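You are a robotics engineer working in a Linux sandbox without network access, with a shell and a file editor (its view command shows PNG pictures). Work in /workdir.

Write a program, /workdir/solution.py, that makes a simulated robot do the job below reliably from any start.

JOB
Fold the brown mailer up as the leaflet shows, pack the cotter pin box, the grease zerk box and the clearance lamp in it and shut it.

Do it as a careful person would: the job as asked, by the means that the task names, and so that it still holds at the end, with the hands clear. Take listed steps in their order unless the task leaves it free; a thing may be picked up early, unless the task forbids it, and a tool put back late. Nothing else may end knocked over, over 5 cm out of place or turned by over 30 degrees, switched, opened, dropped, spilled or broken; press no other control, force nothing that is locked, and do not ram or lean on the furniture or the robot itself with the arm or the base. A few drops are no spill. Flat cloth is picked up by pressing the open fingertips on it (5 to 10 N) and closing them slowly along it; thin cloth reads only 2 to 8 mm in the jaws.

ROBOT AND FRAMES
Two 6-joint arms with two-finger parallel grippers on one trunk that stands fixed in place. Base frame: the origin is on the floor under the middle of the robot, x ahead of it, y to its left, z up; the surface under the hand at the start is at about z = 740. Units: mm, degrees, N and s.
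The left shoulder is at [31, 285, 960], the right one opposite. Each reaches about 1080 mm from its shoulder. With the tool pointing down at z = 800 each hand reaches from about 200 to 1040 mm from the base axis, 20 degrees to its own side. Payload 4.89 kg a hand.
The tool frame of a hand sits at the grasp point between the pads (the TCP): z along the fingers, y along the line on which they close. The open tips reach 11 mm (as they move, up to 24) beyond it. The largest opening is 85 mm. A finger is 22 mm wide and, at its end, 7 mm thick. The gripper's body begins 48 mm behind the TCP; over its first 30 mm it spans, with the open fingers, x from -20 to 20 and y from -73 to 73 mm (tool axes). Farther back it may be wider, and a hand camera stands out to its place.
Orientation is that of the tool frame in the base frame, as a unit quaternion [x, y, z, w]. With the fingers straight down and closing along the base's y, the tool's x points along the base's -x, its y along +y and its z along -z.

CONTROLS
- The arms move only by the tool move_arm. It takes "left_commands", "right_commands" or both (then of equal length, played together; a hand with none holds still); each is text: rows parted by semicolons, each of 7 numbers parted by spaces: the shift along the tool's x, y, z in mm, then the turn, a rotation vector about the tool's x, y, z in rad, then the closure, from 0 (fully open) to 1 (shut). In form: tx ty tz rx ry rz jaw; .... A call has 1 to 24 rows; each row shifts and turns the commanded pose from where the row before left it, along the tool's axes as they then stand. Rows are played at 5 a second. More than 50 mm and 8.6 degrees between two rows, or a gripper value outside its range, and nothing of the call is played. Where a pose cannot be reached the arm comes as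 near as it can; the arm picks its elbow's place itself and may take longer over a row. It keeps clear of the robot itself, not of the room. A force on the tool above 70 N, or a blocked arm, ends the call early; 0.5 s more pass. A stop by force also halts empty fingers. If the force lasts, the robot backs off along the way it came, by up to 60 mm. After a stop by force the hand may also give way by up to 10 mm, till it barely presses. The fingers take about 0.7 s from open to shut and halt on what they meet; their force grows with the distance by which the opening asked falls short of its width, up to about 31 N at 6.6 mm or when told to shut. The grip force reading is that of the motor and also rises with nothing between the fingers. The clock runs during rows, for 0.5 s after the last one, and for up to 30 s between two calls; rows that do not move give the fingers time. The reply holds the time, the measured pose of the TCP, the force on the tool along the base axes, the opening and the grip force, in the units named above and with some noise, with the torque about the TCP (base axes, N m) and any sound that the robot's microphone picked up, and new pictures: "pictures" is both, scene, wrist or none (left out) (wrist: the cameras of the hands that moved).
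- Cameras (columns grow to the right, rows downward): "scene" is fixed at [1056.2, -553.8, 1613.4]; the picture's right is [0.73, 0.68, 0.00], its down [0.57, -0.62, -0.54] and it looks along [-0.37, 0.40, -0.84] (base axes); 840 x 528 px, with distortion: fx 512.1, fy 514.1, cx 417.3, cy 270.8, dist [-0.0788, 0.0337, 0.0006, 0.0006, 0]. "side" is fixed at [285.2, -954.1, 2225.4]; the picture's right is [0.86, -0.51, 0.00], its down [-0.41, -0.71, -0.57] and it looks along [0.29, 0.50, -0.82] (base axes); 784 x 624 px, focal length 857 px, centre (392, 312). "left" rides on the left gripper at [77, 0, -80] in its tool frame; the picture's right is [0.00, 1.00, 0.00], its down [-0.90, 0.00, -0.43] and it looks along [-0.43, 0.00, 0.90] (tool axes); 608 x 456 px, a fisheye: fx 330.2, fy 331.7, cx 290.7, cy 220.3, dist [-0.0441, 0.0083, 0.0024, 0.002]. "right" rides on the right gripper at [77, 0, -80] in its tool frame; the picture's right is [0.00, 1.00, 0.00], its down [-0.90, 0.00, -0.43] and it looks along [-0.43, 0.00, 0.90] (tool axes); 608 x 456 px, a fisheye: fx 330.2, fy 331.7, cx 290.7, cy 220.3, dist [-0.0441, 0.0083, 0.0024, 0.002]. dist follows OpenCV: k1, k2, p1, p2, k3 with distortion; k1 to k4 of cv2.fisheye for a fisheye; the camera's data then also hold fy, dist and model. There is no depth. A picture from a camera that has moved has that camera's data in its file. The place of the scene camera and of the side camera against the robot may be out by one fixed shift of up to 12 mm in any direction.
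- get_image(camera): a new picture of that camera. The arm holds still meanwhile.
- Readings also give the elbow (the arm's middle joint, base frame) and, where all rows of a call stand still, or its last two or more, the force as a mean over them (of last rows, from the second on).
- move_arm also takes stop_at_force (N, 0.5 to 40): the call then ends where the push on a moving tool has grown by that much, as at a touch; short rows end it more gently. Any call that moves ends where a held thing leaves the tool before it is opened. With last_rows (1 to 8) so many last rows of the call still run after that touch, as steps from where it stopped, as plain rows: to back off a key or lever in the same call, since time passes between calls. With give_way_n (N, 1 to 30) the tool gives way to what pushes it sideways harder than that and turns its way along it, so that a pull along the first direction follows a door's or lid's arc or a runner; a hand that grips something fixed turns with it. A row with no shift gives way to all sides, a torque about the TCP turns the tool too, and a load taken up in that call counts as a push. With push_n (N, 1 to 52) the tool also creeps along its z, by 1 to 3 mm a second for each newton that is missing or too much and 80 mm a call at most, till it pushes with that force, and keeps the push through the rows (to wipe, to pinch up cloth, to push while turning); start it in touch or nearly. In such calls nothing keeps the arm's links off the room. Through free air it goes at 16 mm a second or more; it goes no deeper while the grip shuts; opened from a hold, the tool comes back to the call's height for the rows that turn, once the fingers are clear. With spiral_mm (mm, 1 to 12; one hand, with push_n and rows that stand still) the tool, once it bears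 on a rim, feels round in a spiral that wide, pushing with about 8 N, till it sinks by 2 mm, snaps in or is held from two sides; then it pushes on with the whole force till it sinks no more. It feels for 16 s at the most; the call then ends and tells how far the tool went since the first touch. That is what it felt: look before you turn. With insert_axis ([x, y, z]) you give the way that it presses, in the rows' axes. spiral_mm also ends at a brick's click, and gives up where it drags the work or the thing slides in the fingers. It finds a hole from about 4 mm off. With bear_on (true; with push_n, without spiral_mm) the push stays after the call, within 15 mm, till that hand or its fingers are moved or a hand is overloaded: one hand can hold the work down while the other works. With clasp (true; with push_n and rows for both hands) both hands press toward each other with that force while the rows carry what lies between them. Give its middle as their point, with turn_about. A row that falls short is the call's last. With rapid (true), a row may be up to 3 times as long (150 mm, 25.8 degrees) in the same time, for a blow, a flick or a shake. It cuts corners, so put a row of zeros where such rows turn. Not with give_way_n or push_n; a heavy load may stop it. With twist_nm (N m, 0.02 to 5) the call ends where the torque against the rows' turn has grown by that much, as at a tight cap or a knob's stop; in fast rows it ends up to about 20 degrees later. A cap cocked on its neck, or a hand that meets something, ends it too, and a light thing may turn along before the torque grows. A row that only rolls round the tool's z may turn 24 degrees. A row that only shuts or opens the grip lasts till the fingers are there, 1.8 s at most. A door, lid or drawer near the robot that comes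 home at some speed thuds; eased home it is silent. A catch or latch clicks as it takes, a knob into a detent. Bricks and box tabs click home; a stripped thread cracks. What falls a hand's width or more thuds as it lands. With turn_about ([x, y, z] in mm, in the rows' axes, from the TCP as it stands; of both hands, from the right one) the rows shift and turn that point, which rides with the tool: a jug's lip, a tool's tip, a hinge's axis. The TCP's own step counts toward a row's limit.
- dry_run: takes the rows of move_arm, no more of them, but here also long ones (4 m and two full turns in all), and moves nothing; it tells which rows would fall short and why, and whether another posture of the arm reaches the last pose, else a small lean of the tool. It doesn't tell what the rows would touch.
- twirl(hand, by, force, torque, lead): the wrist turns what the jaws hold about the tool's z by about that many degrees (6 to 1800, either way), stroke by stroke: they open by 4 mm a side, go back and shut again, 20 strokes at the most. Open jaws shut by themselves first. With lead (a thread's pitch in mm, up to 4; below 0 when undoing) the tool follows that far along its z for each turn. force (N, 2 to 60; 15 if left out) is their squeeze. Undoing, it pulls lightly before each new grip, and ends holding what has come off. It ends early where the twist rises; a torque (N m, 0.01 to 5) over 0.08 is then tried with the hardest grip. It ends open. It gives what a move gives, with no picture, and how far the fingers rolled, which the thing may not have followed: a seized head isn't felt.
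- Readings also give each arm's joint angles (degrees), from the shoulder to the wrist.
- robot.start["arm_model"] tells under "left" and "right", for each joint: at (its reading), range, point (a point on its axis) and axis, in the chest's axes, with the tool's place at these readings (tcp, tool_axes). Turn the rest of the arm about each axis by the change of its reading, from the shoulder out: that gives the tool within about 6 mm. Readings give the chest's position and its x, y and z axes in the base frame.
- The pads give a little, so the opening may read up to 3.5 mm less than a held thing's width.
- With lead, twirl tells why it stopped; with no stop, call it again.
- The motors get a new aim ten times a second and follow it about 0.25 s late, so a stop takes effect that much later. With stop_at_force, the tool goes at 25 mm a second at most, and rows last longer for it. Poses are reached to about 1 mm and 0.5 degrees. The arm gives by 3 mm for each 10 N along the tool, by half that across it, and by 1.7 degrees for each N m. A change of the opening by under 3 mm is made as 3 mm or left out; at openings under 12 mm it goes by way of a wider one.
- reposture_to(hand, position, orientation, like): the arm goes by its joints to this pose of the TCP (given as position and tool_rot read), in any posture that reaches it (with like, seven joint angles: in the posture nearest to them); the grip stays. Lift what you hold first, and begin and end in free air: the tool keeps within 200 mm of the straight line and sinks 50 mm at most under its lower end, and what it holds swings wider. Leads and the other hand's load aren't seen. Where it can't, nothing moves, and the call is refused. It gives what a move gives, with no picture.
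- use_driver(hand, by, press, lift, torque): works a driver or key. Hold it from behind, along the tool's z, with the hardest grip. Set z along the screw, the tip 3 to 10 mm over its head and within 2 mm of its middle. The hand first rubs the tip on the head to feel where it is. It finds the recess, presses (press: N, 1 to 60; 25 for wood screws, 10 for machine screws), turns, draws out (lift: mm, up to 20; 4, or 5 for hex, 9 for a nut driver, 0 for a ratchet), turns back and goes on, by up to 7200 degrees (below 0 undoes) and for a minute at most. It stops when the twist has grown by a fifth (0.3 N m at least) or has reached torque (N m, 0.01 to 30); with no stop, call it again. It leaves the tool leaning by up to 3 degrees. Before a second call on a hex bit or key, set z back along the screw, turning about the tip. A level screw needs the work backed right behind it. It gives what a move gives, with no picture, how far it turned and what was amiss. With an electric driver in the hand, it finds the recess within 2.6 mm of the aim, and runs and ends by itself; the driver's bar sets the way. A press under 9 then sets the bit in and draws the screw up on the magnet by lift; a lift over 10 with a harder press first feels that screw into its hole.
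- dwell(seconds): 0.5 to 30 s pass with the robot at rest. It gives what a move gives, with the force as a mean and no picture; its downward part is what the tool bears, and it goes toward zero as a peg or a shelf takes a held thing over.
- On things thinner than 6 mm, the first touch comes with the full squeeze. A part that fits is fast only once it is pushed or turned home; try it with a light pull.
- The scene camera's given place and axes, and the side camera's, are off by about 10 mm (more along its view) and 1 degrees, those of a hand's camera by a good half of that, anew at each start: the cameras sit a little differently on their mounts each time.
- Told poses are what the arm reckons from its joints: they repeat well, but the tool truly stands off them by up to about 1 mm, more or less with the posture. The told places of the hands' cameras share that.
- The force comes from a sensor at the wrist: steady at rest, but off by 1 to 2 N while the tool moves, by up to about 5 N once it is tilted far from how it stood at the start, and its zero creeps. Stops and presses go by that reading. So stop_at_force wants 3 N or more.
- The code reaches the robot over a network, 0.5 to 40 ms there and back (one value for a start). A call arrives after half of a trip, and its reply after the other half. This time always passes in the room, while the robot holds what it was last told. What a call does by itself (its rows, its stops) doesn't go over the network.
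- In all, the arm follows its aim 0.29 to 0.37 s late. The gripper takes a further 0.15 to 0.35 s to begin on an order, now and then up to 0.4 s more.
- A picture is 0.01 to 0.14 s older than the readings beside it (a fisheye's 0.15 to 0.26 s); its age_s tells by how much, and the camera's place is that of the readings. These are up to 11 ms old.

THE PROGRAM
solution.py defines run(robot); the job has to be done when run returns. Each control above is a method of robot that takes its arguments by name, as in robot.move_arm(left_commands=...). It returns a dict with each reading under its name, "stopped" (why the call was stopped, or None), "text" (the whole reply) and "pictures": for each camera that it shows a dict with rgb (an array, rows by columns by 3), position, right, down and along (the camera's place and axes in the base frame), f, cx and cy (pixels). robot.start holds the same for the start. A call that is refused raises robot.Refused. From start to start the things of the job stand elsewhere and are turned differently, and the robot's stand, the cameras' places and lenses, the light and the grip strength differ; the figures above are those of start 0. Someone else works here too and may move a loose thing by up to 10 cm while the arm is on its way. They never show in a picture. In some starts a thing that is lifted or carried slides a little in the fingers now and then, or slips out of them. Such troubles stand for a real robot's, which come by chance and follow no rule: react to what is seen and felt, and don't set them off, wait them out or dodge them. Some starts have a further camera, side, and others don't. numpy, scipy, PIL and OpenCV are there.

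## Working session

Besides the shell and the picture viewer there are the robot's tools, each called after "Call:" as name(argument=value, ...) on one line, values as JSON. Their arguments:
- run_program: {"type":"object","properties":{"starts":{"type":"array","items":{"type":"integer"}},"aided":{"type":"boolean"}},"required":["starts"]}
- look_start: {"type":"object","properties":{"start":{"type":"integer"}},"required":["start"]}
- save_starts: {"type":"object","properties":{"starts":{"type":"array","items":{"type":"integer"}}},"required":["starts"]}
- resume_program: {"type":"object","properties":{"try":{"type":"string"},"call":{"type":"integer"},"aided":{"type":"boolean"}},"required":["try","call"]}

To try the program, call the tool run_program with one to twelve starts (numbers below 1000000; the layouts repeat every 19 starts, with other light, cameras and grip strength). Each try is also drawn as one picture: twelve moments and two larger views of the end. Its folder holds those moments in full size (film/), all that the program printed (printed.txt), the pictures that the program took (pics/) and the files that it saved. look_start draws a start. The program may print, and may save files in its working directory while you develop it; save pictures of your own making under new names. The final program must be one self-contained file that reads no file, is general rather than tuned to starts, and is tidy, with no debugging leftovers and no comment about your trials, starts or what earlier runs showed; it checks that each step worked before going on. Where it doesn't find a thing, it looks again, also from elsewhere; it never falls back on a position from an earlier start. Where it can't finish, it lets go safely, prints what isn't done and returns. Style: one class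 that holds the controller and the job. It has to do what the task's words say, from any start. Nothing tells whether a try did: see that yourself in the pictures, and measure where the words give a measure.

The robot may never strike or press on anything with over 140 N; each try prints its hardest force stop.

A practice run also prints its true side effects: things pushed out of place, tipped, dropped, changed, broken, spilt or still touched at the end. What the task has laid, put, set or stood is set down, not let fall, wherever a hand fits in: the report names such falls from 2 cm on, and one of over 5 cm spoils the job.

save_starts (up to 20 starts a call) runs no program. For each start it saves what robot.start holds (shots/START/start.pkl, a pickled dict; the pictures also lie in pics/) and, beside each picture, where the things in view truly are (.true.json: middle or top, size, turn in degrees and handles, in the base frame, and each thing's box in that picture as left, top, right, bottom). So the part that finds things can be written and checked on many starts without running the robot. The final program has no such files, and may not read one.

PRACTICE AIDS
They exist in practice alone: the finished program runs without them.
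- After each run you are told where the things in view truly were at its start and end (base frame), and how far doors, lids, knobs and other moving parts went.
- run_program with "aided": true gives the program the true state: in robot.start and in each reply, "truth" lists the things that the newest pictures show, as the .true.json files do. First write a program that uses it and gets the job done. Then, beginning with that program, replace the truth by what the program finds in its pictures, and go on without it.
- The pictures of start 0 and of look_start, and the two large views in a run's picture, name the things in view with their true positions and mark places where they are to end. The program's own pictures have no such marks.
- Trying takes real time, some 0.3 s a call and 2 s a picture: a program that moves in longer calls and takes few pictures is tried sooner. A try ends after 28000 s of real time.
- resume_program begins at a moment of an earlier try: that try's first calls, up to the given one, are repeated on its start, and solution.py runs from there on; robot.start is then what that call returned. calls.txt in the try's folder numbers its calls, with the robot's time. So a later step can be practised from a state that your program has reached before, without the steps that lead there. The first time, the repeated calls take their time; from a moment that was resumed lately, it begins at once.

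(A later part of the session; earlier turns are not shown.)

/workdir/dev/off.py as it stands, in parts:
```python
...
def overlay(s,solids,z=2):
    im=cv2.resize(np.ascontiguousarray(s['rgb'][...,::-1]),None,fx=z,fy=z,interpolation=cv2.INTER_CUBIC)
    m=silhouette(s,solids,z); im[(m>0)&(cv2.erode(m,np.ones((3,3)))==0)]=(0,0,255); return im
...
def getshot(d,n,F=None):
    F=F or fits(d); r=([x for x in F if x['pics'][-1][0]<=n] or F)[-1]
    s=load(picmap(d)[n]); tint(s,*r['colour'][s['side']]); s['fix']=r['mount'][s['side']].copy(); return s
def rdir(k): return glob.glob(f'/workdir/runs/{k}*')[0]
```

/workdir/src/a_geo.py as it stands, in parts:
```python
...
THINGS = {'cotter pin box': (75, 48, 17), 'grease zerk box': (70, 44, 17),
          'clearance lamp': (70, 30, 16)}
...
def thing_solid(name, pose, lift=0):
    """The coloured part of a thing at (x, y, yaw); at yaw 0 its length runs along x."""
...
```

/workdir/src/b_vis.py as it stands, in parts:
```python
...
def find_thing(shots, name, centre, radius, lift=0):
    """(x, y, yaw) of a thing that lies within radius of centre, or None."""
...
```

```bash
cd /workdir; for s in 3 14 7; do echo "--- $s"; grep -A2 -E 'roll_side|press_rim' runs/036_start$s/log.txt | grep -v '^--' | cut -c1-110 | awk '/ r \[/||/>>/' | sed 's/lock_side\///; s/stopped in row//' | sed -n '4,18p' | cut -c1-90; done; cd dev; cat > t10.py <<'E'
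from off import *
ims=[]
for r,n,k,lift,c in (('036_start7',233,0,3,(578,108)),('036_start7',253,1,86,(572,38)),('036_start14',238,0,3,(575,-10))):
    d=rdir(r); s=getshot(d,n); N=list(THINGS)[k]; p=find_thing([s],N,c,125,lift); ims.append(overlay(s,[thing_solid(N,p,lift)],1))
    ims.append(cv2.cvtColor((s[N]*800).astype(np.uint8),cv2.COLOR_GRAY2BGR))
cv2.imwrite('/workdir/v/a.png',np.vstack([np.hstack(ims[0::2]),np.hstack(ims[1::2])[50:400]]))
E
python3 t10.py
```

```text
--- 3
169 t334 roll_side r [ 619.7 -136.9  795.2] F[-0.1 -2.4  2.6] w46.2 f1.6
170 t336 roll_side r [ 619.3 -141.7  788.3] F[-0.2 -1.3  3.4] w36.6 f1.3
171 t337 roll_side r [ 619.6 -146.2  781.9] F[ 0.3 -1.4  2. ] w29.6 f0.9
      >>  4 (right hand): the held thing left the tool; the commanded pose is now the meas
172 t338 roll_side r [ 618.8 -145.4  781.5] F[ 0.3 -2.5  2.4] w29.6 f1.8
173 t340 roll_side r [ 618.9 -150.3  778.6] F[-0.6 -1.6  4.4] w21.1 f5.0
174 t341 roll_side r [ 619.1 -155.2  778.6] F[-0.6 -1.9  3.6] w10.4 f5.9
175 t343 roll_side/grip r [ 619.1 -155.7  778.6] F[-1.  -3.9  4.9] w9.2 f35.1
176 t345 roll_side/grip r [ 618.9 -155.7  778.7] F[ 0.  -1.1  0.4] w25.9 f0.2
177 t346 roll_side r [ 618.7 -155.   856.2] F[-0.2 -0.9 -0.1] w25.9 f0.0
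178 t348 press_rim r [ 619.3 -150.8  847.8] F[-0.2 -0.6 -0.1] w0.0 f34.1
179 t351 press_rim r [ 619.5 -150.   841.5] F[-2.1 -1.1  5.8] w0.0 f34.3
      >>  13 (right hand): the force on the tool changed by as much as was asked; the comm
180 t353 press_rim r [ 565.8 -276.7  931.4] F[-0.1 -0.6 -0.1] w0.0 f34.0
--- 14
148 t290 roll_side r [ 573.6 -141.   794.5] F[-0.2  0.4 -0.1] w46.8 f1.0
149 t291 roll_side r [ 573.6 -146.   787.4] F[-0.3 -0.4  2.1] w37.2 f0.9
150 t293 roll_side r [ 574.  -150.   781.7] F[ 1.2 -0.4  1.9] w28.8 f1.2
151 t294 roll_side r [ 574.3 -153.9  778.9] F[0.4 0.7 2.3] w22.1 f7.0
152 t296 roll_side r [ 574.6 -159.8  779.8] F[0.  0.3 2.6] w10.8 f4.6
153 t298 roll_side/grip r [ 574.8 -160.1  779.7] F[-1.4 -1.3  3.2] w9.1 f32.1
154 t299 roll_side/grip r [ 575.2 -159.   778.6] F[ 0.2 -0.1  0.2] w25.9 f0.2
155 t300 roll_side r [ 574.7 -158.9  856.7] F[ 0.4 -0.2 -1.1] w25.9 f0.0
156 t302 press_rim r [ 574.4 -155.3  848.4] F[ 0.4  0.  -0.1] w0.0 f34.1
157 t305 press_rim r [ 575.  -153.9  840. ] F[0.2 0.  3.1] w0.0 f34.2
      >> heard: click, click
      >>  13 (right hand): the force on the tool changed by as much as was asked; the comm
158 t307 press_rim r [ 526.6 -284.5  933.2] F[ 0.5  0.1 -0.8] w0.0 f33.8
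      >> heard: click, click
      >>  13 (left hand): the force on the tool changed by as much as was asked; the comma
--- 7
141 t286 roll_side r [571.  -21.3 794.6] F[ 0.6 -2.4  2.9] w46.8 f2.0
142 t288 roll_side r [571.5 -25.6 788.1] F[-0.3 -1.5  2.6] w37.6 f2.1
143 t289 roll_side r [571.5 -29.7 781.4] F[ 0.7 -1.6  1.3] w29.5 f1.4
      >>  4 (right hand): the held thing left the tool; the commanded pose is now the meas
144 t290 roll_side r [572.  -29.5 780.8] F[-1.5 -0.9  2.6] w29.5 f1.3
145 t291 roll_side r [572.5 -33.2 780. ] F[-1.2  0.2  8.5] w22.3 f6.8
146 t293 roll_side r [573.  -38.7 780.6] F[-0.4  0.7  5.7] w11.5 f6.0
147 t294 roll_side/grip r [573.  -39.6 780.3] F[-2.5 -1.6  4.8] w9.2 f23.8
148 t297 roll_side/grip r [573.  -39.6 780.3] F[-0.2  0.2  0.6] w26.5 f0.1
149 t298 roll_side r [572.5 -39.6 855.8] F[ 0.   0.  -0.5] w26.5 f0.1
150 t299 press_rim r [572.3 -35.2 847.6] F[ 0.1 -0.2  0.7] w0.0 f21.7
151 t303 press_rim r [572.6 -34.2 840. ] F[-1.1  1.7  3.8] w0.0 f21.2
      >> heard: click, click
      >>  13 (right hand): the force on the tool changed by as much as was asked; the comm
152 t304 press_rim r [ 523.5 -162.9  932.3] F[-0.2  0.2  0.3] w0.0 f21.0
```

View /workdir/v/a.png

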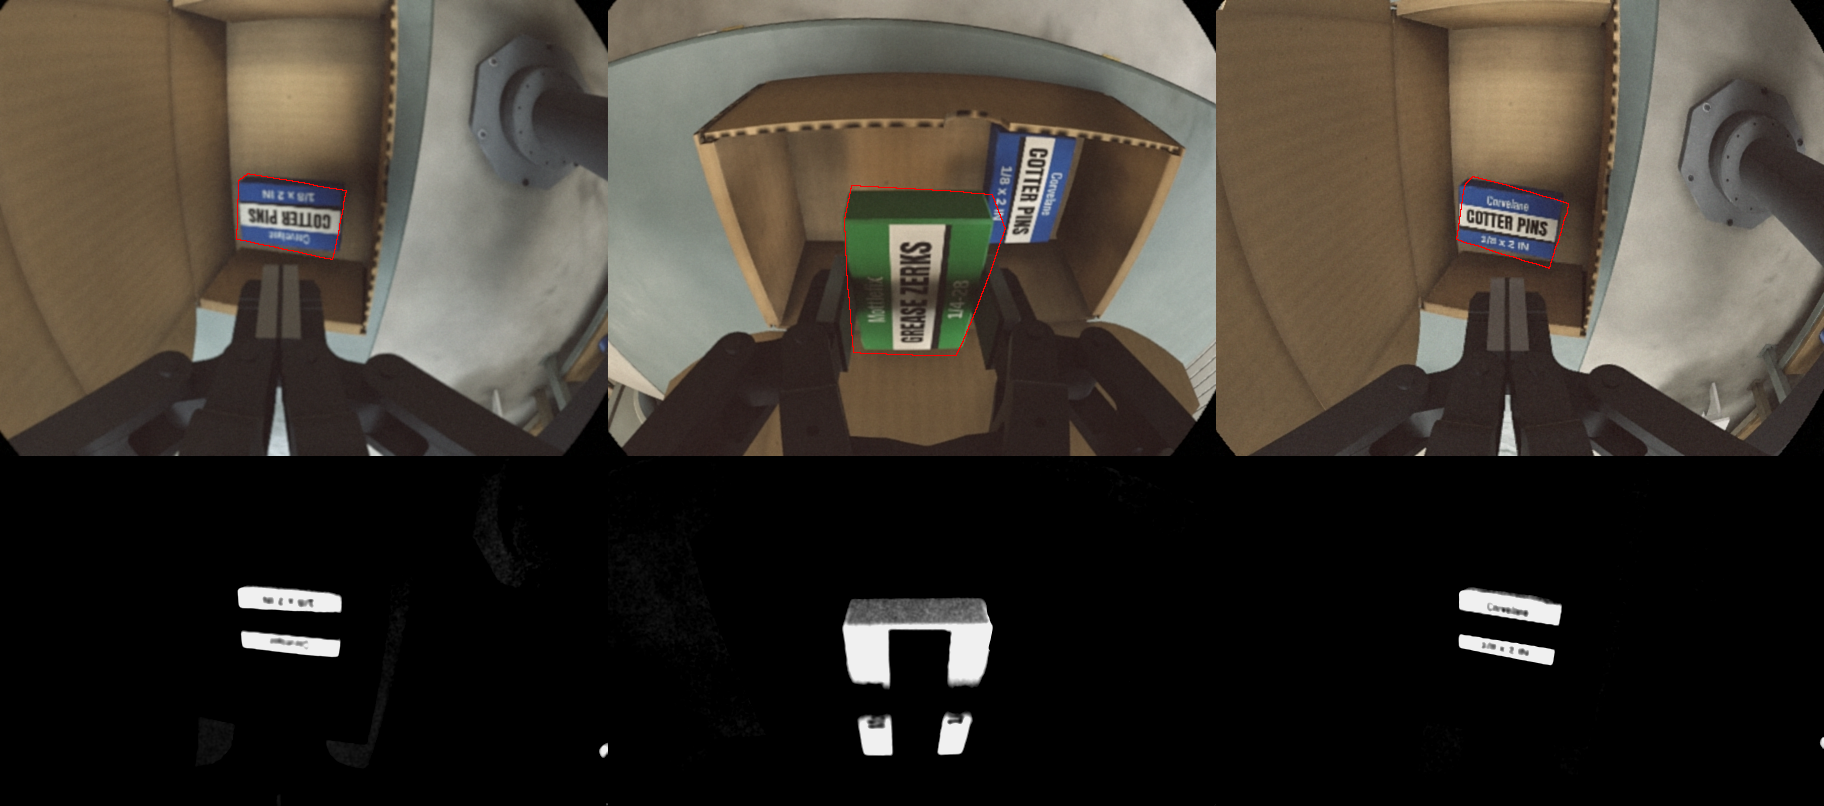

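```bash
cd /workdir; wc -l src/*.py dev/tail.py; cat mk.sh; cat src/a_geo.py
```

```text
  224 src/a_geo.py
  265 src/b_vis.py
  398 src/c_job.py
  410 src/d_fold.py
   60 dev/tail.py
 1357 total
#!/bin/bash
# usage: mk.sh [last step] [state.pkl] ; V=0 for quiet
cd /workdir; cat src/*.py dev/tail.py > solution.py
python3 - "$@" <<'P'
import sys,base64,pickle,os
a=sys.argv[1:]; st=open(a[1],'rb').read() if len(a)>1 else b''
open('solution.py','a').write('VERBOSE=%s; LAST=%s; STATE=%r\n'%(os.environ.get('V','1'),a[0] if a else 99,base64.b64encode(st).decode()))
if st: print('resume at call',pickle.loads(st)['n'])
P
python3 -m py_compile solution.py
"""Fold a roll-end mailer from its flat blank, pack three small things in it and shut it.

Mailer frame: origin on the table under the middle of the mailer's floor, u to the robot's
right, v toward the lid, w up. A side s is +1 (right) or -1 (left) and names a hand, too.
"""
import re

import cv2
import numpy as np
from scipy.spatial.transform import Rotation

A = np.array
ramp = np.interp
RIGHT, LEFT = 1, -1
HAND = {RIGHT: 'right', LEFT: 'left'}
TABLE = 740.0
CARD = 3.0
UP = A([0., 0., 1.])
HOME = np.diag([-1., 1., -1.])      # tool pointing down, its camera toward the robot
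CAMERA = A([77., 0., -80.])         # hand camera in the tool frame
SHUT_TIP = A([(sx * x, sy * y, z) for x, y, z in ((9, 6, 0), (11, 7, -4), (10, 12, -6))
              for sx in (1, -1) for sy in (1, -1)], float)

REACH = 800                         # shoulder to first wrist joint
SETBACK = 85                        # table's edge to the mailer's middle; the front wall juts out
MIDDLE = A([0., 65.])               # middle of the flat blank
DRAG_SPOTS = [(s * u, v) for s in HAND
              for u, v in ((215, 0), (140, 0), (60, -100), (118, 90), (110, 190), (50, 270))]

# Things to pack: length, width and height; u where it is set down and u where it is to lie.
THINGS = {'cotter pin box': (75, 48, 17), 'grease zerk box': (70, 44, 17),
          'clearance lamp': (70, 30, 16)}
BERTHS = {'cotter pin box': (-18, -53), 'grease zerk box': (20, 55), 'clearance lamp': (2, 2)}

# Shutting the lid: angles of lid and tuck flap, and how far down the flap the finger bears.
CURL = A([(0, 50, 45), (3, 68, 45), (8, 80, 46), (15, 87, 48), (30, 92, 50), (42, 108, 51),
          (48, 117, 51), (54, 118, 51), (60, 112, 44), (68, 103, 28), (76, 97, 10)], float)


def both_halves(half):
    return half + [(-u, v) for u, v in reversed(half)]


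# Panels of the flat blank: parent, a point of the crease, its axis, outline.
PANELS = {
    'floor': (None, None, None, both_halves([(98.2, -56.5), (98.2, 56.5)])),
    'front': ('floor', (0, -56.5), (-1, 0, 0), both_halves([(94.8, -129.5), (94.8, -56.5)])),
    'back': ('floor', (0, 56.5), (1, 0, 0), both_halves([(94.8, 56.5), (94.8, 129.5)])),
    'lid': ('back', (0, 129.5), (1, 0, 0), both_halves([(86.8, 129.5), (86.8, 239)])),
    'flap': ('lid', (0, 239), (1, 0, 0),
             both_halves([(82, 239), (82, 284), (78, 296), (71, 302), (59, 305.3)])),
}
EAR = [(94.8, 58.5), (144, 59.5), (146.3, 66), (146.3, 110.6), (121.5, 125.3), (94.8, 127)]
SIDE_PANELS = {
    'front ear': ('front', 94.8, [(u, -v) for u, v in EAR]),
    'back ear': ('back', 94.8, EAR),
    'outer': ('floor', 98.2, [(98.2, -57), (171.3, -57), (171.3, 57), (98.2, 57)]),
    'rim': ('outer', 171.3, [(171.3, -53), (178.1, -53), (178.1, 53), (171.3, 53)]),
    'inner': ('rim', 178.1, [(178.1, -53), (248.5, -50), (250, -20), (250, 20), (248.5, 50),
                             (178.1, 53)]),
    'wing': ('lid', 86.8, [(86.8, 130.5), (109, 138), (122, 147), (150, 178), (149.5, 208.5),
                           (86.8, 232)]),
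}
PANELS.update({
    (name, s): ((parent, s) if parent in SIDE_PANELS else parent, (s * crease, 0), (0, -s, 0),
                [(s * u, v) for u, v in outline])
    for name, (parent, crease, outline) in SIDE_PANELS.items() for s in HAND})


def sin(deg):
    return np.sin(np.radians(deg))


def cos(deg):
    return np.cos(np.radians(deg))


def unit(v):
    return A(v, float) / np.linalg.norm(v)


def wrap(deg, period=360):
    return (deg + period / 2) % period - period / 2


def turn(axis, deg):
    return cv2.Rodrigues(unit(axis) * np.radians(deg))[0]


def panel_frame(name, folds):
    """Rotation and shift that take a panel from the flat blank to its folded place."""
    parent, point, axis, _ = PANELS[name]
    if parent is None:
        return np.eye(3), np.zeros(3)
    R, t = panel_frame(parent, folds)
    Q, p = turn(axis, folds.get(name, 0)), A([*point, CARD / 2])
    return R @ Q, t + R @ (p - Q @ p)


def outer_face(name, folds, u, v):
    """A point on a panel's printed face, and that face's normal."""
    R, t = panel_frame(name, folds)
    return t + R @ A([u, v, 0.]), -R[:, 2]


def place(pose):
    """Rotation and origin of a frame that lies on the table at (x, y, yaw)."""
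    return turn(UP, pose[2]), A([pose[0], pose[1], TABLE])


def mailer_solids(pose, folds):
    """Each panel as its lower and upper outline, in the base frame."""
    M, origin = place(pose)
    solids = []
    for name, (_, _, _, outline) in PANELS.items():
        R, t = panel_frame(name, folds)
        faces = A([[(u, v, w) for u, v in outline] for w in (0, CARD)])
        solids.append((faces @ R.T + t) @ M.T + origin)
    return solids


def block(pose, u, v, w=(0, 0), corner=0):
    """A prism with these ranges in the frame at pose, its corners cut back by corner."""
    outline = [(u[0] + corner, v[0]), (u[1] - corner, v[0]), (u[1], v[0] + corner),
               (u[1], v[1] - corner), (u[1] - corner, v[1]), (u[0] + corner, v[1]),
               (u[0], v[1] - corner), (u[0], v[0] + corner)]
    M, origin = place(pose)
    return A([[(*point, h) for point in outline[::1 if corner else 2]] for h in w]) @ M.T + origin


def thing_solid(name, pose, lift=0):
    """The coloured part of a thing at (x, y, yaw); at yaw 0 its length runs along x."""
    length, width, height = THINGS[name]
    if name != 'clearance lamp':
        return block(pose, (-length / 2, length / 2), (-width / 2, width / 2), (lift, lift + height))
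    arc = np.arange(-90, 91, 30)
    lens = []
    for straight, radius, w in ((20, 14, 5.5), (16, 12.5, height)):
        end = np.column_stack([straight + radius * cos(arc), radius * sin(arc), 0 * arc + lift + w])
        lens.append(np.vstack([end, end * (-1, -1, 1)]))
    M, origin = place(pose)
    return A(lens) @ M.T + origin


def moved(pose, point):
    """A point (u, v) of the frame at pose, as (x, y)."""
    return A(pose[:2]) + turn(UP, pose[2])[:2, :2] @ point


# A hand's pose is a tuple: position of the TCP, rotation of the tool, opening.

def tool(z, x):
    z = unit(z)
    x = unit(x - z * (z @ x))
    return np.column_stack([x, np.cross(z, x), z])


def leaning(du=0, dv=0, x=(0, -1, 0)):
    """A tool that points down, its body leaning by du degrees toward +u and dv toward +v."""
    return tool(-A([sin(du) / cos(du), sin(dv) / cos(dv), 1]), x)


def pointing(body):
    """A tool whose body lies this way from its tip, with the camera on top."""
    return tool(-A(body), UP)


def wrist(pitch, side, twist):
    return Rotation.from_euler('YXZ', (pitch, side, twist), degrees=True).as_matrix() @ HOME


def wrist_angles(R):
    return Rotation.from_matrix(R @ HOME).as_euler('YXZ', degrees=True)


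def finger_length(opening):
    """How far the fingertips reach beyond the TCP."""
    return np.sqrt(57.5 ** 2 - (opening / 2 - 5.7) ** 2) - 33.2


def tip(point, R, opening=0):
    """The pose that has the middle of the fingertips at a point."""
    return point - R[:, 2] * finger_length(opening), R, opening


def touch(point, normal, R, gap=0):
    """The pose in which the shut fingers rest against a face."""
    return tip(point + normal * (gap - (SHUT_TIP @ R.T @ normal).min()), R)


def shift(pose, *by):
    return pose[0] + by, pose[1], pose[2]


def backed(pose, mm):
    return shift(pose, *(-mm * pose[1][:, 2]))


def opened(pose, opening):
    return pose[0], pose[1], opening


def placed(frame, pose):
    """A pose given in the frame at (x, y, yaw), in the base frame."""
    M, origin = place(frame)
    return origin + M @ pose[0], M @ pose[1], pose[2]


def aimed(target, R, distance):
    """The pose from which the hand camera sees a point clear of the fingers."""
    return target - R @ (CAMERA + distance * A([-0.2, 0, 0.98])), R, 0


def line(start, end, step=40, angle=8):
    """Poses from start (left out) to end; the wrist's three angles change evenly."""
    first, last = wrist_angles(start[1]), wrist_angles(end[1])
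    count = max(1, int(np.ceil(np.linalg.norm(end[0] - start[0]) / step)))
    while True:
        part = np.linspace(0, 1, count + 1)[:, None]
        turns = Rotation.from_euler('YXZ', first + part * (last - first), degrees=True)
        if np.degrees((turns[:-1].inv() * turns[1:]).magnitude()).max() <= angle:
            points = start[0] + part * (end[0] - start[0])
            return [(p, Q @ HOME, end[2]) for p, Q in zip(points[1:], turns[1:].as_matrix())]
        count += 1
```

```bash
cd /workdir; cat src/b_vis.py
```

```text
def project(shot, points, fix=None):
    """Pixels of base frame points; fix corrects the camera's mount (mm, degrees)."""
    fix = shot['fix'] if fix is None else fix
    axes = shot['axes'] @ cv2.Rodrigues(np.radians(fix[3:]))[0]
    q = (points - shot['position'] - shot['axes'] @ fix[:3]) @ axes
    r = np.hypot(q[..., 0], q[..., 1]) + 1e-9
    t = np.arctan2(r, q[..., 2])
    k = shot['dist']
    g = t * (1 + t ** 2 * (k[0] + t ** 2 * (k[1] + t ** 2 * (k[2] + t ** 2 * k[3])))) / r
    return q[..., :2] * g[..., None] * shot['focal'] + shot['centre']


def sample(image, pixels, outside=0):
    flat = pixels.reshape(-1, pixels.shape[-2], 2).astype(np.float32)
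    out = cv2.remap(image, flat, None, cv2.INTER_LINEAR, borderValue=[outside] * 4)
    return out.reshape(pixels.shape[:-1] + image.shape[2:])


def table_grid(xs, ys, height=0):
    x, y = np.meshgrid(xs, ys, indexing='ij')
    return np.stack([x, y, np.full(x.shape, TABLE + height)], -1)


def make_shot(picture):
    """A hand camera's picture, with its colours as log red/green and log blue/green."""
    rgb = cv2.GaussianBlur(picture['rgb'].astype(np.float32), (0, 0), 0.8)
    log = np.log(rgb + 6)
    return {'position': A(picture['position'], float), 'dist': picture['dist'],
            'axes': np.column_stack([picture[k] for k in ('right', 'down', 'along')]),
            'focal': A([picture['f'], picture['fy']]), 'centre': A([picture['cx'], picture['cy']]),
            'hue': log[..., [0, 2]] - log[..., 1:2], 'light': rgb.max(-1), 'fix': np.zeros(6)}


def table_colour(shot):
    """Hue and brightness of the table: the cooler part of what lies before the robot."""
    pixels = project(shot, table_grid(np.arange(600, 880, 5.), np.arange(-500, 500, 5.)))
    hue, light = sample(shot['hue'], pixels).reshape(-1, 2), sample(shot['light'], pixels).ravel()
    lit = light > 0.5 * np.median(light[light > 0])
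    warmth = hue[:, 0] - hue[:, 1]
    low, high = np.percentile(warmth[lit], (12, 40))
    bare = lit & (warmth >= low) & (warmth <= high)
    return np.median(hue[bare], 0), np.median(light[bare])


def tint(shot, hue, light):
    """Add maps of what each pixel may be, judged against the table's colour."""
    red, blue = np.moveaxis(shot['hue'] - hue, -1, 0)
    shot['warm'] = np.minimum(red - blue, 1)
    strength = {'cotter pin box': np.minimum(blue, blue - red),
                'grease zerk box': np.minimum(-red, -1.5 * blue),
                'clearance lamp': (np.minimum(red - blue, 2.2 * red) - 0.65) / 1.5}
    _, glare = cv2.connectedComponents((shot['light'] > max(1.25 * light, 235)).astype(np.uint8))
    on_lens = np.setdiff1d(glare[strength['clearance lamp'] > 0.1], 0)
    strength['clearance lamp'][np.isin(glare, on_lens)] = 0.3
    seen = shot['light'] > 0.4 * light
    for name in THINGS:
        shot[name] = np.clip(strength[name], 0, 0.3)
        seen |= (shot[name] > 0.2) & (shot['light'] > 0.25 * light)
    rows, cols = np.indices(seen.shape)
    seen &= np.hypot(rows - shot['centre'][1], cols - shot['centre'][0]) < 345
    seen = cv2.erode(seen.astype(np.uint8), np.ones((3, 3))) > 0
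    card = (red > 0.07) & (blue < -0.07) & (red - blue > 0.2) & (red - blue < 1.1)
    for key, mask in (('seen', seen), ('card', card), ('bare', np.hypot(red, blue) < 0.09)):
        shot[key] = (mask & seen).astype(np.float32)


def rim_points(solids, counts):
    """Points along the outlines of prisms; counts gives their number for each side."""
    out = []
    for solid, count in zip(solids, counts):
        side = np.repeat(np.arange(len(count)), count)
        part = np.concatenate([(np.arange(n) + 0.5) / n for n in count])[:, None]
        way = np.roll(solid, -1, 1) - solid
        out.append((solid[:, side] + part * way[:, side]).reshape(-1, 3))
    return np.vstack(out)


def silhouette(shot, solids, zoom=3):
    """Mask of the picture that the prisms cover, zoom times finer than the picture."""
    mask = np.zeros(A(shot['seen'].shape) * zoom, np.uint8)
    part = np.arange(8)[:, None] / 8
    for solid in solids:
        ring = solid[:, :, None] + part * (np.roll(solid, -1, 1) - solid)[:, :, None]
        low, top = np.round(((project(shot, ring.reshape(2, -1, 3)) + 0.5) * zoom - 0.5) * 16)
        walls = np.stack([low, np.roll(low, -1, 0), np.roll(top, -1, 0), top], 1)
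        for polygon in (low, top, *walls):
            cv2.fillPoly(mask, [polygon.astype(np.int32)], 1, shift=4)
    return mask


def find_edges(shot, solids, counts, reach, key):
    """Match the prisms' silhouette with steps in the map shot[key], up to reach pixels off.

    Returns which rim points were matched, their normals, the matches and how many were tried.
    """
    points = rim_points(solids, counts)
    pixels = project(shot, points)
    ahead = rim_points([s + 0.01 * (np.roll(s, -1, 1) - s) for s in solids], counts)
    along = project(shot, ahead) - pixels
    normal = along[:, ::-1] * (1, -1) / (np.linalg.norm(along, axis=1, keepdims=True) + 1e-9)
    mask = silhouette(shot, solids).astype(np.float32)

    def covered(offset):
        return sample(mask, (pixels + offset * normal + 0.5) * 3 - 0.5) > 0.5
    normal = normal * np.where(covered(1), -1, 1)[:, None]
    which = np.flatnonzero(covered(-1) & covered(-3) & ~covered(0.7) & ~covered(2) & ~covered(4))
    if len(which) == 0:
        return which, normal[which], pixels[which], 0
    steps = np.arange(-reach - 2, reach + 2.01, 0.5)
    lines = pixels[which, None] + steps[:, None] * normal[which, None]
    seen = sample(shot['seen'] if key == 'warm' else np.ones_like(shot['seen']), lines) > 0.99
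    value = sample(shot[key], lines)
    drop = (value[:, :-4] - value[:, 4:]) * (seen[:, :-4] & seen[:, 4:])
    best = np.argmax((drop * (1 - 0.4 * np.abs(steps[2:-2]) / (reach + 1)))[:, 2:-2], 1) + 2
    near = np.take_along_axis(drop, best[:, None] + np.arange(-2, 3), 1)
    weight = np.maximum(near - 0.5 * near[:, 2:3], 0) + 1e-9
    offset = steps[2:-2][best] + weight @ np.arange(-1, 1.1, 0.5) / weight.sum(1)
    good = near[:, 2] > 0.06
    tried = np.sum(good | seen[:, np.abs(steps) <= 3].all(1))
    which = which[good]
    return which, normal[which], pixels[which] + offset[good, None] * normal[which], tried


def fit_outline(shots, model, start, spread, key='warm', reaches=(14, 8, 4, 3, 2), mounts=(),
                slack=1.5):
    """Fit the numbers of model(numbers), which gives prisms, to its outline in the shots.

    spread tells how far each number may be off. The mounts of the hands named in mounts are
    fitted, too. Returns the numbers, their doubt, and the share of the outline that matches.
    """
    n = len(start)
    prior = np.concatenate([start, [0], np.zeros(6 * len(mounts))])
    spread = np.concatenate([spread, [1], np.tile([5, 5, 5, 0.7, 0.7, 0.7], len(mounts))])
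    x = prior.copy()
    counts = [np.ceil(np.linalg.norm(np.roll(s[0], -1, 0) - s[0], axis=1) / 4).astype(int)
              for s in model(start)]

    def misses(x, matches):
        points = rim_points(model(x[:n]), counts)
        fixes = {s: x[n + 1 + 6 * i:n + 7 + 6 * i] for i, s in enumerate(mounts)}
        return np.concatenate([
            ((project(shot, points[which], fixes.get(shot['side'])) - found) * normal).sum(1)
            + x[n] for shot, (which, normal, found, _) in zip(shots, matches)])
    for reach in reaches:
        matches = [find_edges(shot, model(x[:n]), counts, reach, key) for shot in shots]
        miss = misses(x, matches)
        slope = np.column_stack([misses(x + 0.1 * e, matches) - miss for e in np.eye(len(x))]) * 10
        step = np.zeros(len(x))
        for scale in (reach / 2, reach / 4, reach / 4):
            weight = 0.25 / (1 + ((miss + slope @ step) / scale) ** 2) ** 2
            stiffness = slope.T * weight @ slope + np.diag(spread ** -2.0)
            step = np.linalg.solve(stiffness, (prior - x) / spread ** 2 - slope.T @ (weight * miss))
        x += step
        for shot in shots:
            if shot['side'] in mounts:
                at = n + 1 + 6 * mounts.index(shot['side'])
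                shot['fix'][:] = x[at:at + 6]
    tried = sum(match[3] for match in matches)
    share = np.sum(np.abs(miss + slope @ step) < slack) / max(tried, 20)
    return x[:n], np.sqrt(np.diag(np.linalg.inv(stiffness)))[:n], share


MAP_STEP = 4.0
MAP_X, MAP_Y = np.arange(250, 1250, MAP_STEP), np.arange(-800, 800, MAP_STEP)


def table_map(shots, key, height=0):
    """Share of the shots that show key at each place of the table; -1 where none sees it."""
    grid = table_grid(MAP_X, MAP_Y, height)
    pixels = [project(shot, grid) for shot in shots]
    seen = sum(sample(shot['seen'], p) for shot, p in zip(shots, pixels))
    hits = sum(sample(shot[key], p) for shot, p in zip(shots, pixels))
    return np.where(seen > 0.5, hits / np.maximum(seen, 0.5), -1).astype(np.float32)


def footprint(solids, corner=(MAP_X[0], MAP_Y[0]), shape=(len(MAP_X), len(MAP_Y))):
    mask = np.zeros(shape, np.uint8)
    for solid in solids:
        cells = ((solid.reshape(-1, 3)[:, :2] - corner) / MAP_STEP)[:, ::-1]
        cv2.fillConvexPoly(mask, cv2.convexHull(np.round(cells * 16).astype(np.int32)), 1, shift=4)
    return mask


def grow(mask, mm):
    return cv2.distanceTransform((mask == 0).astype(np.uint8), cv2.DIST_L2, 5) * MAP_STEP <= mm


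def largest_blob(mask):
    _, labels, stats, _ = cv2.connectedComponentsWithStats(mask.astype(np.uint8))
    return labels == 1 + np.argmax(stats[1:, 4]) if len(stats) > 1 else labels < 0


def search_mailer(shots, folds, centres, yaws):
    """Of the poses with these centres and yaws, the one whose panels best cover card."""
    points = np.vstack([solid[1] for solid in mailer_solids((0, 0, 0), folds)])
    fields = []
    for shot in shots:
        away = cv2.distanceTransform((shot['card'] == 0).astype(np.uint8), cv2.DIST_L2, 3)
        fields.append(np.minimum(away, np.where(shot['seen'] > 0, 25, 8)).astype(np.float32))
    shifts = np.column_stack([centres, np.zeros(len(centres))])[:, None]
    cost = A([sum(sample(field, project(shot, points @ turn(UP, yaw).T + shifts), 8).mean(1)
                  for shot, field in zip(shots, fields)) for yaw in yaws])
    i, j = np.unravel_index(np.argmin(cost), cost.shape)
    return A([*centres[j], yaws[i]])


def around(centre, radius, step):
    """A square grid of places round (x, y)."""
    steps = np.arange(-radius, radius + 1, step)
    return table_grid(centre[0] + steps, centre[1] + steps)[..., :2].reshape(-1, 2)


def find_table_edge(shots, y):
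    """The x of the table's near edge beside y, or None."""
    xs = np.arange(380, 700.)
    ys = y + np.concatenate([np.arange(-420, -160, 5), np.arange(160, 420, 5)])
    rises = []
    for shot in shots:
        pixels = project(shot, table_grid(xs, ys))
        bare, card = sample(shot['bare'], pixels), sample(shot['card'], pixels)
        unknown = np.minimum(1 - sample(np.ones_like(shot['seen']), pixels) + card, 1)
        for start in np.argwhere((bare[1:] > 0.5) & (bare[:-1] <= 0.5)):
            i, j = start
            if (20 <= i < len(xs) - 40 and bare[i + 3:i + 40, j].mean() > 0.9
                    and bare[i - 20:i - 2, j].mean() + unknown[i - 20:i, j].mean() < 0.1):
                rises.append(xs[i] + 0.5)
    if len(rises) < 12:
        return None
    rises = A(rises)
    near = np.abs(rises - rises[:, None]) < 6
    return np.median(rises[near[np.argmax(near.sum(1))]])


def find_thing(shots, name, centre, radius, lift=0):
    """(x, y, yaw) of a thing that lies within radius of centre, or None."""
    length, width, height = THINGS[name]
    steps = np.arange(-radius, radius, 2.)
    grid = table_grid(centre[0] + steps, centre[1] + steps, lift + height - 5)
    pixels = [project(shot, grid) for shot in shots]
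    colour, ground, seen = (
        sum(sample(pick(shot), p) for shot, p in zip(shots, pixels)) for pick in (
            lambda shot: shot['seen'] * (shot[name] > 0.1),
            lambda shot: shot['bare'] + shot['card'], lambda shot: shot['seen']))
    mask = cv2.morphologyEx((colour > 0.4 * np.maximum(seen, 1)).astype(np.uint8),
                            cv2.MORPH_CLOSE, np.ones((15, 15)))
    count, labels, stats, _ = cv2.connectedComponentsWithStats(mask)
    best = (0.35, None)
    for label in range(1, count):
        if not 0.25 < 4 * stats[label, 4] / (length * width) < 3:
            continue
        blob = (labels == label).astype(np.uint8)
        ring = cv2.dilate(blob, np.ones((25, 25))) > cv2.dilate(blob, np.ones((13, 13)))
        if not lift and ground[ring].sum() < 0.4 * seen[ring].sum():
            continue
        middle, _, yaw = cv2.minAreaRect(grid[blob > 0][:, :2].astype(np.float32))
        zoom = max(1, 330 / np.linalg.norm(shots[0]['position'] - (*middle, TABLE + lift)))
        for start in ((*middle, yaw), (*middle, yaw + 90)):
            pose, _, share = fit_outline(shots, lambda x: [thing_solid(name, x, lift)], A(start),
                                         (10, 10, 15), name, np.ceil(zoom * A([10, 6, 4, 3])),
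                                         slack=2.2 * zoom)
            if share > best[0]:
                best = (share, A([*pose[:2], wrap(pose[2], 180)]))
    return best[1]
```

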